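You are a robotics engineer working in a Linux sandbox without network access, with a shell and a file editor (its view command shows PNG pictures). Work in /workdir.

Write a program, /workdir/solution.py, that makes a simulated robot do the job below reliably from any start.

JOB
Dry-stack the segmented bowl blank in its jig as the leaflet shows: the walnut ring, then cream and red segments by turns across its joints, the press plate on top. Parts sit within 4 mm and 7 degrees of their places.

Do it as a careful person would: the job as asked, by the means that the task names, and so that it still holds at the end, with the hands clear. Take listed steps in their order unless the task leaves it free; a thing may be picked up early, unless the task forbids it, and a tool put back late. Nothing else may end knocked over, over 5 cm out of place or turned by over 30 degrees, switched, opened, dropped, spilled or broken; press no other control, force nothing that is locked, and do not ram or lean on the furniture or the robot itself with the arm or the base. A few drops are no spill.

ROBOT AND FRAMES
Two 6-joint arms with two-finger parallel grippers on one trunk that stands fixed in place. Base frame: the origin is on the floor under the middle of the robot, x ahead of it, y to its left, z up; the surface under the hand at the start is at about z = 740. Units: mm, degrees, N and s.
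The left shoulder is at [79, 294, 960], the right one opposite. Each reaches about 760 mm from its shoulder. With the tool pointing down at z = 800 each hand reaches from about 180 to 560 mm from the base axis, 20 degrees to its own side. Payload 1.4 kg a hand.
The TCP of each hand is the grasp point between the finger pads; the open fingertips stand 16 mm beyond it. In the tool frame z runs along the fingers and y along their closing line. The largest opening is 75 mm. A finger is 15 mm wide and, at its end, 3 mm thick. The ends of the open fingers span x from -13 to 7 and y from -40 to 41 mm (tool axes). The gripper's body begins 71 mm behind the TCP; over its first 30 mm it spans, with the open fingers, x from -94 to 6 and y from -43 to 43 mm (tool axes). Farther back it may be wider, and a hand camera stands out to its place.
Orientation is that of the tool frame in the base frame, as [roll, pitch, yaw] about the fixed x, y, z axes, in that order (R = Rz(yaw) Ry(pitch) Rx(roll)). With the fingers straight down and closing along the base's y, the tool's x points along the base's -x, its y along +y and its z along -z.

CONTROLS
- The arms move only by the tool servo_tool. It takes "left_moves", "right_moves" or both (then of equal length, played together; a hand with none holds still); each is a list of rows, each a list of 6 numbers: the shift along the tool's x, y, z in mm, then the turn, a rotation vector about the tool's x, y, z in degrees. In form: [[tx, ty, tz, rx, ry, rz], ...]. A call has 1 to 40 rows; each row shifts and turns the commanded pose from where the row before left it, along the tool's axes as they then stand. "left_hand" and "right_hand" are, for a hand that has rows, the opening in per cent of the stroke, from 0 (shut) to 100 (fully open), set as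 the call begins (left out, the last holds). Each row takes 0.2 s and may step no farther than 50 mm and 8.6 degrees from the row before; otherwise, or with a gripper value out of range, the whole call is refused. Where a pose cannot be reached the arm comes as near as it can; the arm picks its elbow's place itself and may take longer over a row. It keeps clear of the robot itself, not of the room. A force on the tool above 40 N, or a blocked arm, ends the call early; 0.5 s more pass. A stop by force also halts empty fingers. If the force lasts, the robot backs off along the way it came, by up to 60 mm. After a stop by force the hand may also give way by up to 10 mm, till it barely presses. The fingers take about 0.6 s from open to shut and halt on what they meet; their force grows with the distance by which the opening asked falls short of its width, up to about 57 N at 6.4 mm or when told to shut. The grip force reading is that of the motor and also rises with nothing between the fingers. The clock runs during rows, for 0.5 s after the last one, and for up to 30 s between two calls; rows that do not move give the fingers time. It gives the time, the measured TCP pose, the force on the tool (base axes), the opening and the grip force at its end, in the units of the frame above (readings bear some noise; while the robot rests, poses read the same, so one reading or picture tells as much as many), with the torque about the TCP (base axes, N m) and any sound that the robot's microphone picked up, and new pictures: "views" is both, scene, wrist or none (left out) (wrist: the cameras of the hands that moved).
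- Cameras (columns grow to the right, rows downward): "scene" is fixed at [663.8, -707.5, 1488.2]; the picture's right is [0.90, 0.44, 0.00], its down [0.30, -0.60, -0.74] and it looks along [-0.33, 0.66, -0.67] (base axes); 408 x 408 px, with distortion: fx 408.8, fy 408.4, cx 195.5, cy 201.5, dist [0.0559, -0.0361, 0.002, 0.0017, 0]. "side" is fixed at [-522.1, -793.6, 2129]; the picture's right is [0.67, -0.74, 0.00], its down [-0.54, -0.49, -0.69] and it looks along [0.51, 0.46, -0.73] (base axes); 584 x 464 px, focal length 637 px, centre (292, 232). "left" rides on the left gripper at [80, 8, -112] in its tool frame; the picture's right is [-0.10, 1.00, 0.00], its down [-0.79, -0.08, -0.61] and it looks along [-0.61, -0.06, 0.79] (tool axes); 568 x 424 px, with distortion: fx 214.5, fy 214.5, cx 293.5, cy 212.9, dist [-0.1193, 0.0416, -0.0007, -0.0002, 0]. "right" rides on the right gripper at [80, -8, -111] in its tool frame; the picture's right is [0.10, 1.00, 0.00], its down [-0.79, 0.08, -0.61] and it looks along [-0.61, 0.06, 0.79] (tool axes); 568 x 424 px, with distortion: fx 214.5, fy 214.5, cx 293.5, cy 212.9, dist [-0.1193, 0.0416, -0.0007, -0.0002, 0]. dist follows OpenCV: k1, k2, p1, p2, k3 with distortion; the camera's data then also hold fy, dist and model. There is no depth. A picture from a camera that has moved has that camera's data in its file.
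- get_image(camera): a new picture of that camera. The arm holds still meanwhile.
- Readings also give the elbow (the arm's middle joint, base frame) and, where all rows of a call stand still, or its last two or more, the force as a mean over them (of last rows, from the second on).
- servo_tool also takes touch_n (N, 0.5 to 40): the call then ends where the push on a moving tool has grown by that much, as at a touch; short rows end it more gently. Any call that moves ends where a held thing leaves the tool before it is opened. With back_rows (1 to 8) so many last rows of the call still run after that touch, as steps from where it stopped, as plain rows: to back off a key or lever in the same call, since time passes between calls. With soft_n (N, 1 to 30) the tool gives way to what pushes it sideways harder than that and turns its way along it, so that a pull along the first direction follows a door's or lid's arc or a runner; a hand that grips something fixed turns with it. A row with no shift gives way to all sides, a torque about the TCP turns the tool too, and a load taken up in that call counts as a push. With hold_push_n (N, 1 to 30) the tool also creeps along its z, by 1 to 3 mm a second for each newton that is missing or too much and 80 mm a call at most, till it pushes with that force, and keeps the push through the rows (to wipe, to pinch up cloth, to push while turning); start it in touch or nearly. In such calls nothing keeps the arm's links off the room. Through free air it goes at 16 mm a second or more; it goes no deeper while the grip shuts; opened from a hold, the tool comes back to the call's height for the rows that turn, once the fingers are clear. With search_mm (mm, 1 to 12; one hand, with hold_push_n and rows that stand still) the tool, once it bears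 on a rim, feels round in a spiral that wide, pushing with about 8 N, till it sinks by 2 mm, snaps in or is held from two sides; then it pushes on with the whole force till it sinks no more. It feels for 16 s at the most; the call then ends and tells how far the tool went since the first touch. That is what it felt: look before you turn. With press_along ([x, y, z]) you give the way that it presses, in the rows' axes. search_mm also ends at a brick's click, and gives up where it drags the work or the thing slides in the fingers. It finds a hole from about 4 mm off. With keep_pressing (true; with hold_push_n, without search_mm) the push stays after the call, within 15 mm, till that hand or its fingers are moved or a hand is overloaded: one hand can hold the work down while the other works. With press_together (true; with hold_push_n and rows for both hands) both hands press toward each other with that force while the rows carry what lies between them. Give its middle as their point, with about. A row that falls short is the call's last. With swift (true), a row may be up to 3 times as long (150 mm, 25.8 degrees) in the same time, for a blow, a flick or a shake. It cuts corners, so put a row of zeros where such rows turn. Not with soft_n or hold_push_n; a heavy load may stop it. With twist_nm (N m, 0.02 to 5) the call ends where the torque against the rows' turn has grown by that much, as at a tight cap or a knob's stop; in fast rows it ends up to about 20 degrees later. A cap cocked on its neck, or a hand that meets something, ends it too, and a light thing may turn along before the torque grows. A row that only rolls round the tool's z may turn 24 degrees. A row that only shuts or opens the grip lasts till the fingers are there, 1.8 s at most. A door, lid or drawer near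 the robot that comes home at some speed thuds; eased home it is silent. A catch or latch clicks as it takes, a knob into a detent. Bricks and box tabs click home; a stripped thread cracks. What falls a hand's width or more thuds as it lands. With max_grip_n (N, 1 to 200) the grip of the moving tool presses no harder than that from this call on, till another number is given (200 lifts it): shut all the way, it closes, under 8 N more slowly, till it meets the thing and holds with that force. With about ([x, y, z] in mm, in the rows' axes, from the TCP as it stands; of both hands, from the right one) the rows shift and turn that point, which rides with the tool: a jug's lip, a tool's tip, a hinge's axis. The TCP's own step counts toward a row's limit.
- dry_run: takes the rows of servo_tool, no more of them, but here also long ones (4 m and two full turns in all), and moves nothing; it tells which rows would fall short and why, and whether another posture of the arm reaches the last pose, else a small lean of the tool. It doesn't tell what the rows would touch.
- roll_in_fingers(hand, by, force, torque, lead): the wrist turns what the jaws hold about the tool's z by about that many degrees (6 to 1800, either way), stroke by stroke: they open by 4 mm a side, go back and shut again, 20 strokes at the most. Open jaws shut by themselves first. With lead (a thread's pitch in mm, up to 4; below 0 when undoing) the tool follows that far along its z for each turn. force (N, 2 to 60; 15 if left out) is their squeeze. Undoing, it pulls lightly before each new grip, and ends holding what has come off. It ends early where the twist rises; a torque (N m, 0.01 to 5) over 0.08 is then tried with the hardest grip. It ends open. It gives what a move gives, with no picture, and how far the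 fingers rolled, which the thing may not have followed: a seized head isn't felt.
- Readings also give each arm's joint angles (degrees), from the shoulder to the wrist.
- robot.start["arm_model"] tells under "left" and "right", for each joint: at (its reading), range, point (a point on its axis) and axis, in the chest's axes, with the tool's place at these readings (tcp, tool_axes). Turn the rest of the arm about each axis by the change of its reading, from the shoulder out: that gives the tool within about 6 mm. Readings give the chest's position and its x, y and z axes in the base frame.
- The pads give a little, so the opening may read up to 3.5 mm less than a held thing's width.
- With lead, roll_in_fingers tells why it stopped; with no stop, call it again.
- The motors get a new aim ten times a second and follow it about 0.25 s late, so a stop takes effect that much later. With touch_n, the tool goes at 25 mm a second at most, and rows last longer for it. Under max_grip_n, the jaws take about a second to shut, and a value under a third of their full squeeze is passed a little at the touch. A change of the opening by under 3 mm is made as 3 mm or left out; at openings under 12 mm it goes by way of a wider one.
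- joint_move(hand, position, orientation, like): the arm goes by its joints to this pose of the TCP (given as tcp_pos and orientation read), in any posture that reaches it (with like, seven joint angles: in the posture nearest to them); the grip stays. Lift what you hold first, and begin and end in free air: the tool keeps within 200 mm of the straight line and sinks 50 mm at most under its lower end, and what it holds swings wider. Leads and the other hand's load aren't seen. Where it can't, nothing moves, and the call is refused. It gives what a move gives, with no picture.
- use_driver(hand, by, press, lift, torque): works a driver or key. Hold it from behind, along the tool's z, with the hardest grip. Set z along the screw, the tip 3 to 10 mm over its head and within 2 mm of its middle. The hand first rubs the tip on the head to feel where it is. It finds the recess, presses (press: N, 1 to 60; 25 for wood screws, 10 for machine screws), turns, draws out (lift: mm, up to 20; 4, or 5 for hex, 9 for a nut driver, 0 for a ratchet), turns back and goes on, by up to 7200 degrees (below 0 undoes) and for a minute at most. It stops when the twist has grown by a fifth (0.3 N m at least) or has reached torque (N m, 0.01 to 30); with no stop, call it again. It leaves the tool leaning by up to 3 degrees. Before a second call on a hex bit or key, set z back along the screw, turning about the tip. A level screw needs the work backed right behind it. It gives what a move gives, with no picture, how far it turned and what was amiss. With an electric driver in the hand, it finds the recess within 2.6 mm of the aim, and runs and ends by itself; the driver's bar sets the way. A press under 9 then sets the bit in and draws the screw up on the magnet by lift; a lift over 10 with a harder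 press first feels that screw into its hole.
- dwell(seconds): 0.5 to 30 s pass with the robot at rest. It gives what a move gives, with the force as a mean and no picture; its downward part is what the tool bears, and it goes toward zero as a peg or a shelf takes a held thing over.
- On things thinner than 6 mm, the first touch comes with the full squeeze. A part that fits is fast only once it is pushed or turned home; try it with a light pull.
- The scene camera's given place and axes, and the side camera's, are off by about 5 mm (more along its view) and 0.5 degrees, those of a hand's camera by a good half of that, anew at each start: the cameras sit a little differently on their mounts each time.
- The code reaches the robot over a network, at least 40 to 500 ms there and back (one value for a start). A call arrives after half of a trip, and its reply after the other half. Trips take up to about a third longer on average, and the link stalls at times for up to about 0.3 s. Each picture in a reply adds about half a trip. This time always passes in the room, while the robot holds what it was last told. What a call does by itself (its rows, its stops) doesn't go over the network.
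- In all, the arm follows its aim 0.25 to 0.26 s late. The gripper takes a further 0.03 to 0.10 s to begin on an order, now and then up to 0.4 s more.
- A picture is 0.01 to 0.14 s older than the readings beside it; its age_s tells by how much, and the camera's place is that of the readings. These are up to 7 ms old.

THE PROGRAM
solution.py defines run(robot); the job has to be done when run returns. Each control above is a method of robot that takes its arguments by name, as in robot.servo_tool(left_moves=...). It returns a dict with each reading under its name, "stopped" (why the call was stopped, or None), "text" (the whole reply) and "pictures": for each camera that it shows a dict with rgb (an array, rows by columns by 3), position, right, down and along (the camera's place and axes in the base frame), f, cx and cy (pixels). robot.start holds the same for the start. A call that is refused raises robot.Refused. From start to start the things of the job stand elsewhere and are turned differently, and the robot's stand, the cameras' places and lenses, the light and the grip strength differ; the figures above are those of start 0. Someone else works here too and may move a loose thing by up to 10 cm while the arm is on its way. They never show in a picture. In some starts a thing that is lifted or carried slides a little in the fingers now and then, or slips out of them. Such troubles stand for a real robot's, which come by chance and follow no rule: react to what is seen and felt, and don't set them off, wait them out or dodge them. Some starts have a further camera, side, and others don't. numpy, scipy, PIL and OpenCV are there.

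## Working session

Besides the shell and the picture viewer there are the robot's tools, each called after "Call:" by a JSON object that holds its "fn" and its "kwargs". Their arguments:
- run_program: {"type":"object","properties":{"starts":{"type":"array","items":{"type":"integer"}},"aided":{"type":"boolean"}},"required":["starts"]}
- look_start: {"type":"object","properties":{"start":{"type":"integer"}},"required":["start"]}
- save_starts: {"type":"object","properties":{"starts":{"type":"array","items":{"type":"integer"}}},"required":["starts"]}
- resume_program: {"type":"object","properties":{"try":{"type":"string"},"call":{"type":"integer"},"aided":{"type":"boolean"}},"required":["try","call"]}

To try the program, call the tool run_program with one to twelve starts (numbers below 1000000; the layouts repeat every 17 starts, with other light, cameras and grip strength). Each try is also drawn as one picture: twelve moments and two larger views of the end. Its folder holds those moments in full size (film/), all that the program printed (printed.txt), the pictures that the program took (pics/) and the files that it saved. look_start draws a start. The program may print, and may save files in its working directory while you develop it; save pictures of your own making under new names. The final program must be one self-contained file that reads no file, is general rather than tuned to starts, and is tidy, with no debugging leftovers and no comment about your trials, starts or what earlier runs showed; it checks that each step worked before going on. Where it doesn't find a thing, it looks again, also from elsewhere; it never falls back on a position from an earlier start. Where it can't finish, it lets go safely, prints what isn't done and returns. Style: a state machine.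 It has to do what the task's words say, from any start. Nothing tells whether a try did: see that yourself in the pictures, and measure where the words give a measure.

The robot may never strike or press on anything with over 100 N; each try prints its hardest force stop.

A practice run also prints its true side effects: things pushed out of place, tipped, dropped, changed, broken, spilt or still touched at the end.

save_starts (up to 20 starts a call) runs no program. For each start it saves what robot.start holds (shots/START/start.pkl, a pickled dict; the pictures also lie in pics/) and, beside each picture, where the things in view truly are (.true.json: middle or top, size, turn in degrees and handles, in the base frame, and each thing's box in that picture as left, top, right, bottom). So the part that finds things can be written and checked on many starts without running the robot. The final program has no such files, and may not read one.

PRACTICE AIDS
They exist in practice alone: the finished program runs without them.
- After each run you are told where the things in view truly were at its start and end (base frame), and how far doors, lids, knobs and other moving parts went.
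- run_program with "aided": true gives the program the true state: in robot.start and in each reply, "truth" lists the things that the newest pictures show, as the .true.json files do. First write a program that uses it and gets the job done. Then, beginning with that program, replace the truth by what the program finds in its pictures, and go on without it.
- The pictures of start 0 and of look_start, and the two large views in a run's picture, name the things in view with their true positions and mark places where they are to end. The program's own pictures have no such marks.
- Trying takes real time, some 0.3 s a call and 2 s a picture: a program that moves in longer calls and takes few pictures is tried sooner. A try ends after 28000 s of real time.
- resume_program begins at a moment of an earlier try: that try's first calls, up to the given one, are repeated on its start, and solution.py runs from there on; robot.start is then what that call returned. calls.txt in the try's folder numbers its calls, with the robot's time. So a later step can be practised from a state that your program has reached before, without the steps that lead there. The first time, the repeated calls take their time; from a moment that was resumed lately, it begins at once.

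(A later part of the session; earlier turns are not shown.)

```bash
cd /workdir && cat src/00_geometry.py src/10_shapes.py
```

```text
"""Dry-stacks the segmented bowl blank in its jig.

The hand cameras find the parts by fitting their known shapes to the edges in
the pictures. Views of the jig calibrate the arms first. Every grip and every
placing is steered by a picture from close by and checked by another.
Lengths are in mm and angles in degrees; poses are 4 x 4 matrices.
"""
import itertools

import cv2
import numpy as np
from scipy.optimize import least_squares, linear_sum_assignment
from scipy.spatial import ConvexHull
from scipy.spatial.transform import Rotation

X, Y, Z = np.eye(3)


# ------------------------------------------------------------------- poses

def unit(v):
    return v / (np.linalg.norm(v, axis=-1, keepdims=True) + 1e-12)


def turn(rotation_vector):
    pose = np.eye(4)
    pose[:3, :3] = cv2.Rodrigues(np.radians(np.asarray(rotation_vector, float)))[0]
    return pose


def shift(vector):
    pose = np.eye(4)
    pose[:3, 3] = vector
    return pose


def inverse(pose):
    result = np.eye(4)
    result[:3, :3] = pose[:3, :3].T
    result[:3, 3] = -pose[:3, 3] @ pose[:3, :3]
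    return result


def carry(pose, points):
    """Points given in a pose's frame, in the outer frame; for an array of poses, once for each."""
    if pose.ndim > 2:
        return points @ np.swapaxes(pose[..., :3, :3], -1, -2) + pose[..., None, :3, 3]
    return points @ pose[:3, :3].T + pose[:3, 3]


def moved(pose, step):
    """The pose shifted by step[:3] and turned by step[3:] about its own origin."""
    result = turn(step[3:]) @ pose
    result[:3, 3] = pose[:3, 3] + step[:3]
    return result


def step_between(start, end):
    rotation = Rotation.from_matrix(end[:3, :3] @ start[:3, :3].T)
    return np.r_[end[:3, 3] - start[:3, 3], rotation.as_rotvec(degrees=True)]


def heading(vector):
    return np.degrees(np.arctan2(vector[1], vector[0]))


def direction(angle):
    return np.array([np.cos(np.radians(angle)), np.sin(np.radians(angle)), 0.0])


def angle_between(a, b):
    return np.degrees(np.arccos(np.clip(unit(a) @ unit(b), -1, 1)))


def spread(*deviations):
    return np.diag(np.square(deviations, dtype=float))


# -------------------------------------------------------------- kinematics

FINGERS_DOWN = turn(180 * Y)
WRIST = np.array([-44.0, 0.0, -166.3])
UPPER_ARM, FOREARM, ELBOW_SET, WRIST_LINK = 264.0, 245.0, 60.0, 74.0


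def arm_base(side):
    return np.array([60.0, 300.0 * side, 960.0])


def hand_pose(position, yaw, lean=0.0, roll=0.0):
    """Fingers down, leant about the level line across `yaw`, then rolled about themselves."""
    return shift(position) @ turn(yaw * Z) @ turn(lean * Y) @ turn(roll * Z) @ FINGERS_DOWN


def about(axis, angles):
    """The rotation matrices for an array of angles about one axis."""
    cross, angles = np.cross(np.eye(3), axis), np.radians(angles)[..., None, None]
    return np.eye(3) + np.sin(angles) * cross + (1 - np.cos(angles)) * (cross @ cross)


def forward(side, joints):
    """The tool's pose for six joint angles, or for an array of such; side is 1 (left) or -1 (right)."""
    q = np.moveaxis(joints, -1, 0)
    angles = np.radians(np.stack([q[1], q[1] + q[2], q[1] + q[2] - 90, q[1] + q[2] + q[3]], -1))
    links = np.array([UPPER_ARM, FOREARM, ELBOW_SET, WRIST_LINK])
    swivel = about(Z, -side * q[0])
    axes = (swivel @ about(Y, q[1] + q[2] + q[3] - 180) @ about(X, side * (q[4] - 90))
            @ about(Z, side * q[5]) @ FINGERS_DOWN[:3, :3])
    out, up = 20 + np.sin(angles) @ links, np.cos(angles) @ links
    poses = np.tile(np.eye(4), q[0].shape + (1, 1))
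    poses[..., :3, :3] = axes
    poses[..., :3, 3] = arm_base(side) + out[..., None] * swivel[..., 0] + up[..., None] * Z - axes @ WRIST
    return poses


def backward(side, poses):
    """The joint angles for a pose or an array of poses; the elbow is straight where out of reach."""
    wrist = poses[..., :3, 3] + poses[..., :3, :3] @ WRIST - arm_base(side)
    azimuth = np.arctan2(wrist[..., 1], wrist[..., 0])
    cos, sin = np.cos(azimuth)[..., None], np.sin(azimuth)[..., None]
    axes = poses[..., :3, :3] @ FINGERS_DOWN[:3, :3]
    outward = cos * axes[..., 0, :] + sin * axes[..., 1, :]
    across = cos * axes[..., 1, :] - sin * axes[..., 0, :]
    pitch = np.arctan2(outward[..., 2], axes[..., 2, 2])
    roll = -np.arcsin(np.clip(across[..., 2], -1, 1))
    yaw = np.arctan2(across[..., 0], across[..., 1])
    out = np.hypot(wrist[..., 0], wrist[..., 1]) + WRIST_LINK * np.sin(pitch) - 20
    up = wrist[..., 2] + WRIST_LINK * np.cos(pitch)
    lower = np.hypot(FOREARM, ELBOW_SET)
    bend = np.arccos(np.clip((out ** 2 + up ** 2 - UPPER_ARM ** 2 - lower ** 2)
                             / (2 * UPPER_ARM * lower), -1, 1))
    shoulder = np.arctan2(out, up) - np.arctan2(lower * np.sin(bend), UPPER_ARM + lower * np.cos(bend))
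    elbow = bend + np.arctan2(ELBOW_SET, FOREARM)
    return np.degrees(np.stack([-side * azimuth, shoulder, elbow, pitch + np.pi - shoulder - elbow,
                                np.pi / 2 + side * roll, side * yaw], -1))


# ------------------------------------------------------------------ shapes

THICKNESS = 18.0
TRAY_HEIGHT = 9.0
JIG_HEIGHT, JIG_RADIUS = 25.5, 85.0
FENCE_INNER, FENCE_OUTER, FENCE_HEIGHT = 59.1, 67.15, 5.0
PIN_RADIUS, PIN_HEIGHT = 5.0, 52.5
PLATE_RADIUS, PLATE_HEIGHT = 60.0, 12.0
KNOB_RADIUS, KNOB_SHOULDER, KNOB_TOP, BORE_RADIUS = 18.4, 39.0, 42.0, 5.0
TIP, STROKE = 16.0, 75.0
MITRE = np.tan(np.radians(22.5))


def polygon(corners, radius, first=0.0):
    return radius * np.array([direction(first + 360 * k / corners)[:2] for k in range(corners)])


def prism(outline, bottom, top):
    return np.array([[x, y, z] for z in (bottom, top) for x, y in outline], float)


def edge(start, end, normal, other, tint, span, piece):
    """Pieces of the edge between two faces with these normals, the narrower `span` wide."""
    count = max(1, round(np.linalg.norm(end - start) / piece) - 1)
    places = np.linspace(0, 1, count + 2)[1:-1]
    return [(start + (end - start) * t, unit(end - start), normal, other, tint, span) for t in places]


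def prism_edges(outline, bottom, top, tint, piece, facing=1, uprights=True):
    """The edges of a prism on an anticlockwise outline; facing -1 makes it a hole."""
    pieces = []
    corners = np.c_[outline, np.zeros(len(outline))]
    normals = facing * np.cross(unit(np.roll(corners, -1, 0) - corners), Z)
    for k, corner in enumerate(corners):
        following = corners[(k + 1) % len(corners)]
        for z, cap in ((bottom, -Z), (top, Z)):
            pieces += edge(corner + z * Z, following + z * Z, normals[k], cap, tint, top - bottom, piece)
        if uprights:
            pieces += edge(corner + bottom * Z, corner + top * Z, normals[k], normals[k - 1], tint, top - bottom, 6)
    return pieces


def rim(radius, z, cap, tint, span, count, facing=1):
    outwards = [direction(360 * k / count) for k in range(count)]
    return [(radius * n + z * Z, np.cross(Z, n), facing * n, cap, tint, span) for n in outwards]


class Shape:
    """Convex solids, which hide and obstruct, and pieces of their edges, which are fitted."""

    def __init__(self, solids, pieces):
        self.solids = solids
        self.corners = np.vstack(solids)
        self.radius = np.linalg.norm(self.corners, axis=1).max()
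        self.planes = [np.unique(ConvexHull(solid).equations.round(5), axis=0) for solid in solids]
        self.points, self.tangents, self.normals, self.others, self.tints, self.spans = map(np.array, zip(*pieces))

    def distance(self, points):
        """About how far each point lies outside; negative inside."""
        return np.min([(points @ p[:, :3].T + p[:, 3]).max(-1) for p in self.planes], axis=0)

    def hides(self, points, eye, margin):
        """Which points it hides from the eye when grown by the margin."""
        hidden = np.zeros(len(points), bool)
        for planes in self.planes:
            height = points @ planes[:, :3].T + planes[:, 3] - margin
            rate = (eye - points) @ planes[:, :3].T
            crossing = -height / np.where(np.abs(rate) < 1e-9, 1e-9, rate)
            enter = np.where(rate < 0, crossing, 0).max(1)
            leave = np.where(rate >= 0, crossing, 1).min(1)
            hidden |= enter < leave
        return hidden


def segment_shape(tint, length, width):
    """Its x runs along it and its y points out of the ring."""
    short = length - 2 * width * MITRE
    outline = np.array([[-short, -width], [short, -width], [length, width], [-length, width]]) / 2
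    half = THICKNESS / 2
    return Shape([prism(outline, -half, half)], prism_edges(outline, -half, half, tint, 5))


def jig_shape():
    """Its origin is the foot of the pin, and its x is square to a side of the fence."""
    inner, outer = (polygon(8, reach / np.cos(np.radians(22.5)), 22.5) for reach in (FENCE_INNER, FENCE_OUTER))
    fence = [prism([inner[k - 1], outer[k - 1], outer[k], inner[k]], 0, FENCE_HEIGHT) for k in range(8)]
    pieces = (prism_edges(outer, 0, FENCE_HEIGHT, 'fence', 7, uprights=False)
              + prism_edges(inner, 0, FENCE_HEIGHT, 'fence', 7, facing=-1, uprights=False)
              + rim(JIG_RADIUS, 0, Z, 'white', 100, 64))
    return Shape([prism(polygon(24, JIG_RADIUS), -JIG_HEIGHT, 0),
                  prism(polygon(8, PIN_RADIUS + 0.5), 0, PIN_HEIGHT), *fence], pieces)


def plate_shape():
    """Its origin is the middle of its underside."""
    pieces = (rim(PLATE_RADIUS, PLATE_HEIGHT, Z, 'plate', 100, 64)
              + rim(KNOB_RADIUS, PLATE_HEIGHT, -Z, 'plain', 100, 16)
              + rim(KNOB_RADIUS, KNOB_SHOULDER, Z, 'plain', 100, 16)
              + rim(BORE_RADIUS, KNOB_TOP, Z, 'plain', 100, 10, facing=-1))
    return Shape([prism(polygon(24, PLATE_RADIUS), 0, PLATE_HEIGHT),
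                  prism(polygon(12, KNOB_RADIUS), PLATE_HEIGHT, KNOB_TOP)], pieces)


LENGTHS = {'walnut': 47.3, 'cream': 54.1, 'red': 54.1}
WIDTHS = {'walnut': 24.0, 'cream': 26.0, 'red': 26.0, 'plate': 2 * KNOB_RADIUS, 'jig': 2 * PIN_RADIUS}
SHAPES = {kind: segment_shape(kind, length, WIDTHS[kind]) for kind, length in LENGTHS.items()}
SHAPES.update(plate=plate_shape(), jig=jig_shape())

# A finger's sections along the tool's z: z, the x of its back edge, its thickness at the front edge.
FINGER_FRONT = 7.0
FINGER = np.array([[16, -4, 2], [6, -14, 3.3], [-9, -28, 5.5], [-24, -48, 13], [-34, -72, 18.5],
                   [-42, -95, 22], [-62, -95, 24]])


def finger_solids(opening):
    return [np.array([[x, side * (opening / 2 + y), z] for z, back, thick in pair
                      for x, y in ((FINGER_FRONT, 0), (FINGER_FRONT, thick), (back, 0), (back, thick / 2))])
            for side in (1, -1) for pair in zip(FINGER, FINGER[1:])]


def box(low, high):
    return np.array(list(itertools.product(*zip(low, high))), float)


PALM = [box((-95, -45, -85), (8, 45, -52)), box((-75, -30, -200), (-10, 30, -85))]
CAMERA = box((74, -22, -138), (102, 22, -106))

BEAM = np.array([[-150.0, -439.0, 782.0], [162.0, 439.0, 863.0]])
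COLUMN_RADIUS, COLUMN_FOOT = 65.0, 902.0


def hand_corners(opening):
    slides = box((-91, -opening / 2 - 22, -62), (4, opening / 2 + 22, -50))
    return np.unique(np.vstack([*finger_solids(opening), *PALM, CAMERA, slides]), axis=0)


def body_distance(points):
    """How far the points are from the robot's beam and from the columns of its arms."""
    points = np.stack([points[..., 0], np.abs(points[..., 1]), points[..., 2]], -1)
    beam = np.linalg.norm(points - points.clip(*BEAM), axis=-1)
    column = np.linalg.norm((points - arm_base(1))[..., :2], axis=-1) - COLUMN_RADIUS
    return np.minimum(beam, np.maximum(column, COLUMN_FOOT - points[..., 2]))
```

```bash
cd /workdir && cat src/60_job.py
```

```text
# ----------------------------------------------------------------- the job

def backed_off(tool, distance):
    """The tool drawn back as nearly upward as the part between its fingers allows."""
    return shift(distance * unit(Z - tool[2, 1] * tool[:3, 1])) @ tool


class Job:
    """The state machine. Each state is a method that returns the next one."""

    JIG_VIEWS = [(170, -100, 0), (145, -70, -20), (150, 0, -35), (200, 0, 0), (145, 70, -20), (170, 100, 0)]
    STACK_VIEWS = [(140, -80, -15), (140, 0, -30), (140, 80, -15)]
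    TABLE_VIEWS = [(-20, 400, 0), (-30, 240, 6), (35, 250, 6), (20, 400, 0)]
    MOST_MISHAPS, MOST_MOVES = 20, 70

    def __init__(self, robot):
        self.arms = [Arm(robot, name) for name in ('left', 'right')]
        self.site = Site(self.arms)
        self.move = None
        self.hold = self.first_hold = None  # the held part's pose in the tool's frame: as last seen, as gripped
        self.step = next(iter(STEPS))
        self.calibrated = self.surveyed = self.jig_drawn = False
        self.mishaps = self.moves = self.whim = 0

    def run(self):
        state = self.calibrate
        while state:
            try:
                state = state()
            except Mishap as mishap:
                print(f'{state.__name__}: {mishap}')
                self.mishaps += 1
                self.whim += 1
                self.surveyed = False
                state = self.recover if self.mishaps < self.MOST_MISHAPS else self.finish

    # ---- states

    def calibrate(self):
        sightings = []
        for arm in self.arms:
            self.use(arm)
            arm.spread_fingers(STROKE)
            for height, roll, lean in self.JIG_VIEWS:
                view, fit = self.look_at_jig(height, roll * arm.side, lean)
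                if fit.count > 90 and fit.support > 0.85:
                    sightings.append(Sighting(arm.calibration, arm.q, view, fit))
        if len(sightings) < len(self.JIG_VIEWS):
            raise Mishap('too few clear views of the jig')
        table = calibrate([arm.calibration for arm in self.arms], sightings)
        for arm in self.arms:
            arm.table = table
        self.site.move_jig(sightings[-1].pose)
        self.calibrated = True
        return self.survey

    def survey(self):
        """Finds every part anew, from ever more sides till all are found."""
        site, views = self.site, []
        site.parts = [part for part in site.parts if site.on_jig(part)]
        for roll in (0, 75, -75):
            for arm in sorted(self.arms, key=lambda arm: arm is not self.arm):
                self.use(arm)
                arm.spread_fingers(STROKE)
                views.append(self.look_at_jig(150, roll, -10)[0])
                arm.spread_fingers(0)
                for yaw, reach, lean in self.TABLE_VIEWS:
                    point = arm_base(arm.side) + reach * direction(yaw * arm.side)
                    arm.travel(arm.vantage(point, 210, roll, lean))
                    views.append(arm.look())
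            site.ground = Ground(views, self.arm.table)
            loose = site.find_loose(views)
            if len(site.parts) + sum(part.merit > 0.72 for part in loose) == sum(map(len, STEPS.values())):
                break
        site.parts += loose
        self.surveyed = True
        return self.plan

    def plan(self):
        site = self.site
        if not self.surveyed:
            return self.survey
        if site.next_step() != self.step:
            return self.verify
        if self.step is None or self.moves == self.MOST_MOVES:
            return self.finish
        if not self.jig_drawn and self.step != 'plate' and site.way_into_reach() is not None:
            return self.draw_jig
        self.move = next((move for move in possible_moves(site, self.whim) if np.isfinite(move.cost)), None)
        if self.move is None:
            self.mishaps += self.MOST_MISHAPS // 4
            raise Mishap('no part that is needed next can be taken to its place')
        self.moves += 1
        return self.approach

    def verify(self):
        """Looks the stack over from several sides."""
        site = self.site
        self.arm.spread_fingers(STROKE)
        sights = [self.look_at_jig(height, roll * self.arm.side, lean) for height, roll, lean in self.STACK_VIEWS]
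        for view, fit in sights:
            view.correct(site.jig.pose @ inverse(fit.pose))
        for part in sorted(site.parts, key=lambda part: -part.position[2]):
            views = [view for view, _ in sights if site.shows(view, part)]
            if views and not site.find_again(views, part):
                print(f'verify: a {part.kind} part is not where it was')
                self.surveyed = False
        self.step = site.next_step()
        return self.plan

    def draw_jig(self):
        """Slides the jig by its pin, a little way only, where it stands too far or too near."""
        site, way = self.site, self.site.way_into_reach()
        start = Options.at(site, site.jig, site.jig.pose, Grips.of(site.jig), site.parts)
        self.move, self.jig_drawn = Move(site.jig, start, start), True
        if np.isfinite(self.move.cost):
            self.track_jig(self.hover())
            self.reach_for(site.jig.pose @ self.move.reach)
            self.arm.spread_fingers(0, rows=6)
            if self.feels_part():
                self.arm.glide(shift(way) @ self.arm.pose, 2)
            self.open_and_leave()
            self.look_at_jig(150, 0, -10)
        return self.plan

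    def approach(self):
        move, part = self.move, self.move.part
        view = self.hover()
        if self.site.on_jig(part):
            self.track_jig(view)
        if not self.site.find_again([view], part):
            raise Mishap(f'the {part.kind} part is not where it was')
        turned = np.linalg.norm(step_between(move.origin, part.pose)[3:])
        return self.grip if turned < 12 and self.can_hold(part.pose, move.reach) else self.plan

    def grip(self):
        move, arm = self.move, self.arm
        tool = move.part.pose @ move.reach
        self.reach_for(tool)
        arm.spread_fingers(0, rows=6)
        miss = (tool[:3, 3] - arm.pose[:3, 3]) @ tool[:3, :3]
        self.hold = self.first_hold = shift(miss * [1, 0, 1]) @ inverse(move.grip)
        self.feel_hold()
        arm.glide(backed_off(tool, 24), 7)
        return self.carry

    def carry(self):
        move, arm = self.move, self.arm
        arm.travel(self.tool_for(0 * Z), carry(self.hold, move.part.shape.corners))
        self.take_aim()
        if not move.in_jig:
            return self.set_aside
        if not self.can_hold(move.goal(), inverse(self.hold), least_room=-1.5):
            raise Mishap('the part cannot be put in its place as it is held')
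        return self.fit_plate if move.part.kind == 'plate' else self.fit_segment

    def fit_segment(self):
        """Goes down outside the ring, slides in between the neighbours over the fence, and sets down."""
        above = (8.0 if self.move.part.kind == 'walnut' else 4.5) * Z
        self.bring(WAY_INTO_RING, 1.5, 2.5)
        self.bring(WAY_INTO_RING * Y + above, 1.2, 1.2)
        self.steer(WAY_INTO_RING * Y + above, 0.9)
        self.bring(3 * Y + above, 0.9, 1.2)
        self.arm.settle(self.tool_for(above), 0.7, 1.2)
        self.steer(above, 0.6)
        self.lower()
        return self.release

    def fit_plate(self):
        above = (PIN_HEIGHT - 2 * THICKNESS + 3) * Z
        self.bring(above, 0.7, 1.2)
        self.steer(above, 0.5)
        self.lower()
        return self.release

    def set_aside(self):
        self.bring(22 * Z, 3.0, 3.0)
        self.arm.glide(self.tool_for(-Z), 4)
        return self.release

    def release(self):
        self.move.part.pose = self.arm.pose @ self.hold
        self.hold = None
        self.open_and_leave()
        return self.inspect

    def inspect(self):
        """Checks that the part lies where it was put and that the others in the jig still do."""
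        site, arm, part = self.site, self.arm, self.move.part
        if not self.move.in_jig:
            arm.glide(arm.lifted(arm.pose))
            if not site.find_again([arm.look()], part):
                raise Mishap(f'the {part.kind} part is not where it was put')
            return self.plan
        view, _ = self.look_at_jig(135, np.clip(arm.side * arm.q[5], -100, 100), 0)
        readings = {shown: site.measure([view], shown, anyhow=False) for shown in site.parts if site.shows(view, shown)}
        if part not in readings or not all(found.merit > FAIR and site.in_a_place(found) for found in readings.values()):
            self.whim += 1
            return self.verify
        for shown, found in readings.items():
            shown.pose = found.pose
        self.whim = 0
        return self.plan

    def recover(self):
        """Takes a part that is still held to a free spot; otherwise frees the hand."""
        arm, move = self.arm, self.move
        if self.hold is not None and self.feels_part():
            spots = Options.on_table(self.site, move.part, Grips([inverse(self.hold)], [0], move.width), move.origin)
            efforts = spots.efforts[:, self.arms.index(arm), 0]
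            move.aim_at(spots, efforts.argmin() if np.isfinite(efforts).any() else -1)
            return self.carry
        if self.hold is not None:
            self.site.parts.remove(move.part)
            self.hold = None
        if 5 < arm.opening < STROKE - 2 * FINGER_ROOM and arm.squeeze > 5:
            arm.spread_fingers(arm.opening + 2 * FINGER_ROOM)
        arm.glide(arm.lifted(backed_off(arm.pose, 15)), 7)
        return self.verify if self.calibrated else self.calibrate

    def finish(self):
        for step in (self.let_go, *(arm.park for arm in self.arms)):
            try:
                step()
            except Mishap as mishap:
                print(f'finish: {mishap}')
        empty = self.site.progress()[1] if self.site.jig else STEPS
        for kind, places in empty.items():
            print(f'not done: {len(places)} x {kind} not in place')
        if not empty:
            print('The blank is stacked and the press plate is on.')

    # ---- steps that states share

    def use(self, arm):
        for other in self.arms:
            if other is not arm:
                other.park()
        self.arm = arm

    def look_at_jig(self, height, roll, lean):
        """A view of the jig and its fit; where the jig isn't seen, it is sought all over the table."""
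        arm, site = self.arm, self.site
        poses = [arm.vantage(site.jig.position, height, roll, lean)] if site.jig else []
        poses += [arm.vantage(np.array([330, y, 0]), 250, side_roll) for side_roll in (0, 70) for y in (100, -50, 250)]
        for pose in poses:
            arm.travel(pose)
            view = arm.look()
            fit = site.track_jig(view) if self.calibrated else find_jig(view, site.jig and site.jig.pose)
            if fit:
                site.move_jig(fit.pose)
                return view, fit
        raise Mishap('the jig is not to be seen')

    def track_jig(self, view):
        if not self.site.track_jig(view):
            raise Mishap('the jig is not where it was')

    def hover(self):
        """Takes the open hand to above the part that is to be moved, and looks."""
        move = self.move
        self.use(move.arm)
        move.arm.spread_fingers(move.width + 2 * FINGER_ROOM)
        move.arm.travel(move.part.pose @ move.reach)
        move.arm.anchor()
        return move.arm.look()

    def reach_for(self, tool):
        """Brings the open fingers down round a part."""
        above = backed_off(tool, 26)
        self.arm.glide(above)
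        self.arm.settle(above, 2.0, 3.0)
        self.arm.glide(tool, 7)
        miss = step_between(self.arm.pose, tool)
        if miss[2] > -5:
            miss = self.arm.settle(tool, 1.8, 1.2)
        if np.linalg.norm(miss[:3]) > 4:
            raise Mishap('the fingers are blocked on their way to the part')

    def open_and_leave(self):
        self.arm.spread_fingers(self.move.width + 2 * FINGER_ROOM)
        self.arm.glide(backed_off(self.arm.pose, 28), 6)

    def let_go(self):
        """Lowers what is still held till it rests on something, and lets go."""
        if self.hold is not None and self.feels_part():
            down = (-4 * self.arm.pose[2, :3]).tolist() + [0.0] * 3
            try:
                self.arm.send([down] * 30, touch_n=6)
            except Mishap:
                pass
            self.arm.anchor()
            self.open_and_leave()

    def can_hold(self, pose, grip, least_room=0.0):
        grips = Grips([grip], [0], self.move.width)
        effort = self.site.effort(pose, grips, self.site.others(self.move.part), least_room=least_room, leeway=3)
        return np.isfinite(effort[self.arms.index(self.arm), 0])

    def feels_part(self):
        return self.move.width - 6 < self.arm.opening < self.move.width + 6

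    def feel_hold(self):
        if not self.feels_part():
            raise Mishap(f'the fingers do not hold the {self.move.part.kind} part')

    def take_aim(self):
        """Looks how the part lies in the fingers and, if it goes there, where the jig is."""
        self.feel_hold()
        part, view = self.move.part, self.arm.look()
        part.pose = view.tool @ self.hold
        others = [other for other in self.site.parts if other is not part and other.gap(part.position) < 80]
        fit, has_slid = find_in_fingers(view, part.kind, self.first_hold, others)
        if fit.support > 0.65:
            self.hold, part.pose = inverse(view.tool) @ fit.pose, fit.pose
            self.first_hold = self.hold if has_slid else self.first_hold
        elif self.move.in_jig and fit.count >= FEWEST_PIECES:
            raise Mishap('the part lies askew in the fingers')
        if self.move.in_jig:
            self.track_jig(view)

    def tool_for(self, offset):
        """The tool's pose that has the held part at this offset from its goal."""
        return self.move.goal(offset) @ inverse(self.hold)

    def bring(self, offset, level, height):
        tool = self.tool_for(offset)
        way = tool[:3, 3] - self.arm.pose[:3, 3]
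        self.arm.glide(tool, 12 if np.linalg.norm(way) > 20 else 4)
        held_up = self.arm.pose[2, 3] > tool[2, 3] + 6 and way[2] < -6
        if held_up or np.linalg.norm(self.arm.settle(tool, level, height)[:3]) > 4:
            raise Mishap('the part is blocked on its way')

    def steer(self, offset, level):
        """Corrects the held part's place by pictures till it is within the tolerance."""
        for _ in range(3):
            self.take_aim()
            miss = step_between(self.arm.pose, self.tool_for(offset))
            if np.linalg.norm(miss) > 4:
                self.bring(offset, level, 1.2)
                continue
            if np.hypot(*miss[:2]) > 1.3 * level:
                self.arm.settle(self.tool_for(offset), level, 1.2)
            if np.hypot(*miss[:2]) < 2.2 * level:
                return

    def lower(self):
        self.arm.glide(self.tool_for(-Z), 3)
        self.feel_hold()
        miss = step_between(self.arm.pose, self.tool_for(0 * Z))
        if miss[2] < -1.5 or np.hypot(*miss[:2]) > 1.2:
            miss = self.arm.settle(self.tool_for(0 * Z), 1.0, 1.3)
        if miss[2] < -3:
            raise Mishap('the part does not go down into its place')


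def run(robot):
    Job(robot).run()
```

```bash
cd /workdir && cat src/20_vision.py src/30_calibration.py
```

```text
# ---------------------------------------------------------------- pictures

WORKPLACE = np.array([[130.0, -560.0], [720.0, 700.0]])
CELL = 3.0
GRID = np.dstack(np.meshgrid(*(np.arange(low, high, CELL) for low, high in WORKPLACE.T), indexing='ij'))
FAINT_EDGE = 0.07
JOINT = 2.0  # between like parts that lie nearer than this, no edge need show


def ramp(value, start, end):
    return np.clip((value - start) / (end - start), 0, 1)


def disc(radius):
    return cv2.getStructuringElement(cv2.MORPH_ELLIPSE, (2 * radius + 1,) * 2)


class Lens:
    def __init__(self, picture):
        self.focal = np.array([picture['f'], picture.get('fy', picture['f'])])
        self.centre = np.array([picture['cx'], picture['cy']])
        self.distortion = np.array(picture.get('dist', np.zeros(5)), float)
        self.height, self.width = picture['rgb'].shape[:2]
        pixels = np.dstack(np.meshgrid(np.arange(self.width), np.arange(self.height)))
        flat = (pixels - self.centre) / self.focal
        for _ in range(30):
            flat += 0.6 * (pixels - self.pixels(np.dstack([flat, np.ones(flat.shape[:2])]))) / self.focal
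        self.rays = np.dstack([flat, np.ones(flat.shape[:2])])

    def pixels(self, points):
        """Where points, given in the camera's frame, show."""
        x, y = np.moveaxis(points[..., :2] / np.maximum(points[..., 2:], 1e-3), -1, 0).clip(-3, 3)
        k1, k2, p1, p2, k3 = self.distortion
        r = x * x + y * y
        gain = 1 + r * (k1 + r * (k2 + r * k3))
        return self.centre + self.focal * np.stack([x * gain + 2 * p1 * x * y + p2 * (r + 2 * x * x),
                                                    y * gain + p1 * (r + 2 * y * y) + 2 * p2 * x * y], -1)


def sample(image, pixels):
    """The image's values at fractional pixel places."""
    flat = pixels.reshape(len(pixels), -1, 2).astype(np.float32)
    values = cv2.remap(image, flat, None, cv2.INTER_LINEAR, borderMode=cv2.BORDER_REPLICATE)
    return values.reshape(pixels.shape[:-1] + image.shape[2:])


class View:
    """A hand camera's picture, with the camera's place and how well each pixel matches each tint."""

    def __init__(self, rgb, lens, tool, mount, opening, table):
        self.lens, self.tool, self.table = lens, tool, table
        self.pose = tool @ mount
        self.eye = self.pose[:3, 3]
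        self.image = np.log(rgb.astype(np.float32) + 12)
        hand = np.zeros(rgb.shape[:2], np.uint8)
        for solid in finger_solids(opening) + PALM:
            outline = lens.pixels(carry(inverse(mount), solid)).clip(-2000, 2000)
            cv2.fillConvexPoly(hand, cv2.convexHull(outline.round().astype(np.int32)), 1)
        self.unobstructed = cv2.dilate(hand, disc(3)) == 0
        self.unobstructed[:3] = self.unobstructed[-3:] = False
        self.unobstructed[:, :3] = self.unobstructed[:, -3:] = False
        self.rays = (lens.rays @ self.pose[:3, :3].T).astype(np.float32)
        x, y = np.moveaxis(self.level(BEAM[1, 2]), -1, 0)
        self.unobstructed &= (x > BEAM[1, 0] + 2) | (np.abs(y) > BEAM[1, 1] + 2)
        ground = self.level(table)
        self.workplace = self.unobstructed & np.all((ground > WORKPLACE[0]) & (ground < WORKPLACE[1]), -1)
        self.tints = self.classify()
        self.blurred = {}

    def level(self, height):
        """Where each pixel's ray comes down to this height."""
        drop = max(self.eye[2] - height, 0)
        return self.eye[:2] + self.rays[..., :2] * (drop / np.maximum(-self.rays[..., 2:], 1e-3))

    def classify(self):
        """Colours are taken relative to the table's wood, which cancels light and colour cast."""
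        r, g, b = cv2.split(cv2.GaussianBlur(self.image, (0, 0), 0.7))
        redness, yellowness, light = r - g, g - b, g
        wood = self.workplace & (r - b > 0.3) & (r - b < 1.0) & (redness < 0.4) & (redness > 0.05) & (light > 4.3)
        if wood.sum() < 200:
            wood = self.unobstructed
        redness, yellowness, light = (channel - np.median(channel[wood]) for channel in (redness, yellowness, light))
        hue = redness + yellowness
        print_strokes = cv2.morphologyEx(light, cv2.MORPH_BLACKHAT, disc(4))
        return {
            'fence': ramp(redness, 0.08, 0.2) * ramp(yellowness, 0.02, 0.15) * ramp(light, -1.0, -0.7),
            'white': ramp(yellowness, -0.17, -0.23) * ramp(light, 0.0, 0.2),
            'tray': ramp(redness, -0.12, -0.18) * ramp(light, 0.2, 0.0) * ramp(light, -1.2, -0.9),
            'walnut': ramp(redness, -0.06, 0.0) * ramp(redness, 0.35, 0.25) * ramp(light, 0.2, 0.0) * np.maximum(
                ramp(redness - yellowness, 0.06, 0.13), ramp(light, -0.7, -1.0) * ramp(redness, 0.0, 0.06)),
            'red': ramp(redness, 0.25, 0.4) * ramp(redness - yellowness, 0.2, 0.4),
            'cream': ramp(hue, -0.05, -0.11) * ramp(hue - 0.15 * light, -0.5, -0.4) * ramp(yellowness, -0.22, -0.17)
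            * ramp(light, -1.0, -0.7) * ramp(print_strokes, 0.2, 0.1),
            'plate': ramp(light, -0.05, 0.3) * ramp(hue, -0.22, -0.14),
            'table': ramp(np.hypot(redness, yellowness), 0.09, 0.05) * ramp(np.abs(light), 0.6, 0.45),
            'plain': np.zeros_like(light),
        }

    def correct(self, change):
        """Takes the camera to have been elsewhere by this much."""
        self.tool, self.pose = change @ self.tool, change @ self.pose
        self.eye, self.rays = self.pose[:3, 3], self.rays @ change[:3, :3].T

    def project(self, points):
        return self.lens.pixels((points - self.eye) @ self.pose[:3, :3])

    def shows(self, pixels):
        column, row = np.moveaxis(pixels.round().astype(int), -1, 0)
        return self.unobstructed[row.clip(0, self.lens.height - 1), column.clip(0, self.lens.width - 1)]

    def shows_all(self, points):
        return ((points - self.eye) @ self.pose[:3, 2]).min() > 10 and self.shows(self.project(points)).all()

    def overhead(self, layer, height):
        """A layer of the picture as seen from above on a level plane, and where that is in view."""
        points = np.dstack([GRID, np.full(GRID.shape[:2], height)])
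        pixels = self.project(points)
        return sample(layer, pixels), self.shows(pixels) & (unit(points - self.eye) @ self.pose[:3, 2] > 0.4)

    def smooth(self, name, blur):
        """A tint, or for 'edges' the tensor of the colour gradients, blurred."""
        if (name, blur) not in self.blurred:
            if name == 'edges':
                dx, dy = (cv2.Sobel(self.image, -1, *order, scale=1 / 8) for order in ((1, 0), (0, 1)))
                layer = np.dstack([(dx * dx).sum(-1), (2 * dx * dy).sum(-1), (dy * dy).sum(-1)])
                layer /= layer[..., :1] + layer[..., 2:] + FAINT_EDGE ** 2
            else:
                layer = self.tints[name].astype(np.float32)
            self.blurred[name, blur] = cv2.GaussianBlur(layer, (0, 0), blur)
        return self.blurred[name, blur]


# ----------------------------------------------------------- shape fitting

class Outline:
    """The pieces of a shape's edges that a view shows, and how they move when its pose does."""

    def __init__(self, view, shape, pose, others):
        eye = carry(inverse(pose), view.eye)
        sight = eye - shape.points
        scale = view.lens.focal[0] / np.linalg.norm(sight, axis=1)
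        facing = np.stack([(unit(sight) * n).sum(1) for n in (shape.normals, shape.others)])
        breadth = facing * shape.spans * scale
        border = facing.min(0) <= 0
        chosen = np.flatnonzero(facing.max(0) > 0)
        points = carry(pose, shape.points[chosen])
        keep = view.shows(view.project(points))
        if len(shape.solids) > 1:
            keep &= ~shape.hides(shape.points[chosen], eye, -0.7)
        afloat = points + 2 * unit(view.eye - points)
        for other in others:
            back = inverse(other.pose)
            keep &= ~other.shape.hides(carry(back, afloat), carry(back, view.eye), 0.5)
            if other.shape is shape:
                keep &= other.distance(points) > JOINT
        chosen, points = chosen[keep], points[keep]
        self.count = len(chosen)
        self.border, self.tints = border[chosen], shape.tints[chosen]
        self.pixels = view.project(points)
        gradient = np.stack([view.project(points + 0.1 * axis) - self.pixels for axis in (X, Y, Z)], -1) / 0.1
        self.along = unit(np.einsum('nij,nj->ni', gradient, shape.tangents[chosen] @ pose[:3, :3].T))
        outward = np.einsum('nij,nj->ni', gradient, (shape.normals + shape.others)[chosen] @ pose[:3, :3].T)
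        self.across = self.along[:, ::-1] * [-1, 1]
        self.across *= np.where((self.across * outward).sum(1) < 0, -1, 1)[:, None]
        arms = np.radians(points - pose[:3, 3])
        self.motion = np.concatenate([gradient, np.cross(arms[:, None], gradient)], -1)
        narrow = np.where(border, breadth.max(0), breadth.min(0))[chosen]
        self.noise = 0.35 + np.where(narrow < 3, 0.6 * narrow, 0)

    def match(self, view, steps, blur):
        """For each trial step of the pose, how well edges and tints agree with the picture."""
        pixels = self.pixels[:, None] + np.einsum('nik,sk->nsi', self.motion, steps)
        x, y = self.across.T
        tensor = sample(view.smooth('edges', blur), pixels)
        score = np.einsum('nsk,nk->ns', tensor, np.c_[x * x, x * y, y * y] - 0.25 * np.array([1, 0, 1]))
        gap = (1 + blur) * self.across[:, None]
        for tint in set(self.tints):
            these = (self.tints == tint) & self.border
            if these.any():
                layer = view.smooth(tint, blur)
                score[these] += sample(layer, (pixels - gap)[these]) - sample(layer, (pixels + gap)[these])
        return score.mean(0)

    def offsets(self, view, reach):
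        """How far across each piece the best edge of the picture lies, and how clear it is."""
        places = np.arange(-reach - 1.0, reach + 1.1, 0.25)
        pixels = (self.pixels[:, None, None] + places[:, None, None] * self.across[:, None, None]
                  + np.array([-1.5, -0.5, 0.5, 1.5])[:, None] * self.along[:, None, None])
        profile = sample(view.image, pixels).mean(2)
        profile = np.exp(profile / 2)
        strength = np.linalg.norm(profile[:, 6:] - profile[:, :-6], axis=-1) / profile.mean((1, 2))[:, None] / 0.75
        before, here, after = strength[:, :-2], strength[:, 1:-1], strength[:, 2:]
        places = places[4:-4]
        worth = (here >= before) * (here > after) * here / (here + 2 * FAINT_EDGE) * np.exp(-(places / reach) ** 2)
        best = (np.arange(self.count), worth.argmax(1))
        curve = np.minimum(before[best] - 2 * here[best] + after[best], -1e-6)
        offset = places[best[1]] + 0.125 * np.clip((before[best] - after[best]) / curve, -2, 2)
        return offset, ramp(here[best], 0.4 * FAINT_EDGE, 1.5 * FAINT_EDGE) * (worth[best] > 0)


class Fit:
    def __init__(self, pose, covariance, support=0.0, count=0, information=None):
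        self.pose, self.covariance, self.information = pose, covariance, information
        self.support, self.count = support, count


FEWEST_PIECES = 8
TRIALS = np.random.default_rng(0).standard_normal((500, 6))
TRIALS = np.vstack([np.zeros(6), TRIALS, -TRIALS])


def search(view, shape, prior, covariance, others=()):
    """A rough pose: the best of many drawn round the prior one, in ever narrower rounds."""
    pose, scatter, stiffness = prior, covariance, np.linalg.inv(covariance)
    for _ in range(6):
        outline = Outline(view, shape, pose, others)
        if outline.count < FEWEST_PIECES:
            break
        width = np.sqrt(np.einsum('nik,kl,nil->', outline.motion, scatter, outline.motion) / outline.count / 2)
        steps = TRIALS @ np.linalg.cholesky(scatter).T
        total = steps + step_between(prior, pose)
        score = (outline.match(view, steps, 3.0 if width > 6 else 1.6 if width > 2.5 else 0.8)
                 - 0.008 * np.einsum('sk,kl,sl->s', total, stiffness, total))
        best = steps[np.argsort(-score)[:30]]
        pose, scatter = moved(pose, best[:10].mean(0)), np.cov(best.T) + 0.05 * scatter
        if width < 1.5:
            break
    return pose


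def refine(view, shape, pose, prior, covariance, others=()):
    """Draws the shape's edges onto the picture's and weighs that against the prior pose."""
    stiffness = np.linalg.inv(covariance)
    for reach in (3.0, 2.5, 2.0, 1.5, 1.5):
        outline = Outline(view, shape, pose, others)
        if outline.count < FEWEST_PIECES:
            return Fit(prior, covariance, count=outline.count)
        offset, clearness = outline.offsets(view, reach)
        rows = np.einsum('ni,nik->nk', outline.across, outline.motion)
        pull, step = stiffness @ step_between(pose, prior), np.zeros(6)
        for _ in range(3):
            miss = offset - rows @ step
            weight = clearness / outline.noise ** 2 / (1 + (miss / (0.4 * reach)) ** 2) ** 2
            information = rows.T @ (rows * weight[:, None])
            step = np.linalg.solve(information + stiffness, rows.T @ (weight * offset) + pull)
        pose = moved(pose, step)
    support = np.mean(clearness * ramp(np.abs(miss) / outline.noise, 3.5, 1.5))
    return Fit(pose, np.linalg.inv(information + stiffness), support, outline.count, information)


def locate(view, shape, prior, covariance, others=()):
    return refine(view, shape, search(view, shape, prior, covariance, others), prior, covariance, others)


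# ------------------------------------------------------------- calibration

NOMINAL_TABLE = 740.0
JOINT_PLAY = np.array([0.14, 0.06, 0.06, 0.08, 0.08, 0.08])


class Calibration:
    """How an arm and its camera truly lie.

    The values are the joints' offsets (6), the error of the TCP at a middle
    pose (3), the tilt of the arm's base (2) and the error of the camera's mount (6).
    """

    TYPICAL = np.r_[0, 0.75, 0.15, np.zeros(7), -0.65, np.zeros(6)]
    DEVIATIONS = np.array([0.5, 0.4, 0.6, 2.5, 2.5, 2.5, 2, 2, 2, 0.3, 0.3, 2.5, 2.5, 2.5, 0.25, 0.25, 0.15])

    def __init__(self, side, given_mount):
        self.side, self.given_mount = side, given_mount
        self.middle = hand_pose([400, 300 * side, 820], 0)
        self.middle_joints = backward(side, self.middle)
        self.mount_prior = np.zeros(6), np.diag(1 / self.DEVIATIONS[11:])
        self.adopt(self.TYPICAL)

    def adopt(self, values):
        self.values = values.copy()
        self.mount = moved(self.given_mount, values[11:])
        self.base = turn([*values[9:11], 0])
        self.base[:3, 3] = self.middle[:3, 3] + values[6:9] - self.tool(self.middle_joints)[:3, 3]

    def correction(self, q):
        """The joints' offsets, and the sag of the wrist under the gripper's weight."""
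        sag = np.zeros_like(q)
        sag[..., 3] = 0.5 * np.sin(np.radians(q[..., 1:4].sum(-1)))
        sag[..., 4] = 0.38 * np.cos(np.radians(q[..., 4]))
        return self.values[:6] + sag

    def tool(self, q):
        return self.base @ forward(self.side, q + self.correction(q))

    def joints(self, poses):
        """The joint readings at which the tool truly has these poses."""
        true = backward(self.side, inverse(self.base) @ poses)
        return true - self.correction(true - self.correction(true))

    def prior_residuals(self):
        mean, root = self.mount_prior
        return np.r_[((self.values - self.TYPICAL) / self.DEVIATIONS)[:11], root @ (self.values[11:] - mean)]

    def jacobian(self, q, ahead=np.eye(4)):
        """How a frame that rides on the tool moves for a degree of each joint."""
        here = self.tool(q) @ ahead
        return np.array([step_between(here, self.tool(q + 0.01 * e) @ ahead) / 0.01 for e in np.eye(6)]).T


class Sighting:
    """The jig's pose before one arm's camera."""

    def __init__(self, calibration, q, view, fit):
        self.calibration, self.q = calibration, q
        self.jig = inverse(view.pose) @ fit.pose
        play = calibration.jacobian(q, calibration.mount @ self.jig) * JOINT_PLAY
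        doubt = np.linalg.inv(fit.information + 1e-4 * np.eye(6)) + play @ play.T + spread(.2, .2, .4, .1, .1, .1)
        self.root = np.linalg.inv(np.linalg.cholesky(doubt))

    @property
    def pose(self):
        return self.calibration.tool(self.q) @ self.calibration.mount @ self.jig


def tempered(residuals, limit):
    return residuals / np.sqrt(1 + np.sum(residuals ** 2, -1, keepdims=True) / limit ** 2)


def calibrate(calibrations, sightings):
    """Makes the jig lie level and, unless it was moved, in one place. Returns the table's height."""
    size = len(Calibration.DEVIATIONS)
    first_place = 2 * size + 1

    def residuals(unknowns, slack):
        for k, calibration in enumerate(calibrations):
            calibration.adopt(unknowns[k * size:(k + 1) * size])
        table, places = unknowns[2 * size], unknowns[first_place:].reshape(-1, 3)
        misses = [s.root @ step_between(shift([x, y, table + JIG_HEIGHT]) @ turn(yaw * Z), s.pose)
                  for s, (x, y, yaw) in zip(sightings, places)]
        return np.concatenate([*(c.prior_residuals() for c in calibrations), [(table - NOMINAL_TABLE) / 2],
                               tempered(np.array(misses), 6 + 10 * slack).ravel(),
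                               tempered(np.diff(places, axis=0) / slack, 5).ravel()])

    poses = [s.pose for s in sightings]
    yaws = np.unwrap([heading(pose[:3, 0]) for pose in poses], period=360)
    unknowns = np.concatenate([*(c.values for c in calibrations), [NOMINAL_TABLE],
                               *([*pose[:2, 3], yaw] for pose, yaw in zip(poses, yaws))])
    for slack in (4.0, 1.0, 0.3):
        unknowns = least_squares(residuals, unknowns, args=(slack,), max_nfev=6, x_scale='jac').x
    residuals(unknowns, slack)
    return unknowns[2 * size]
```

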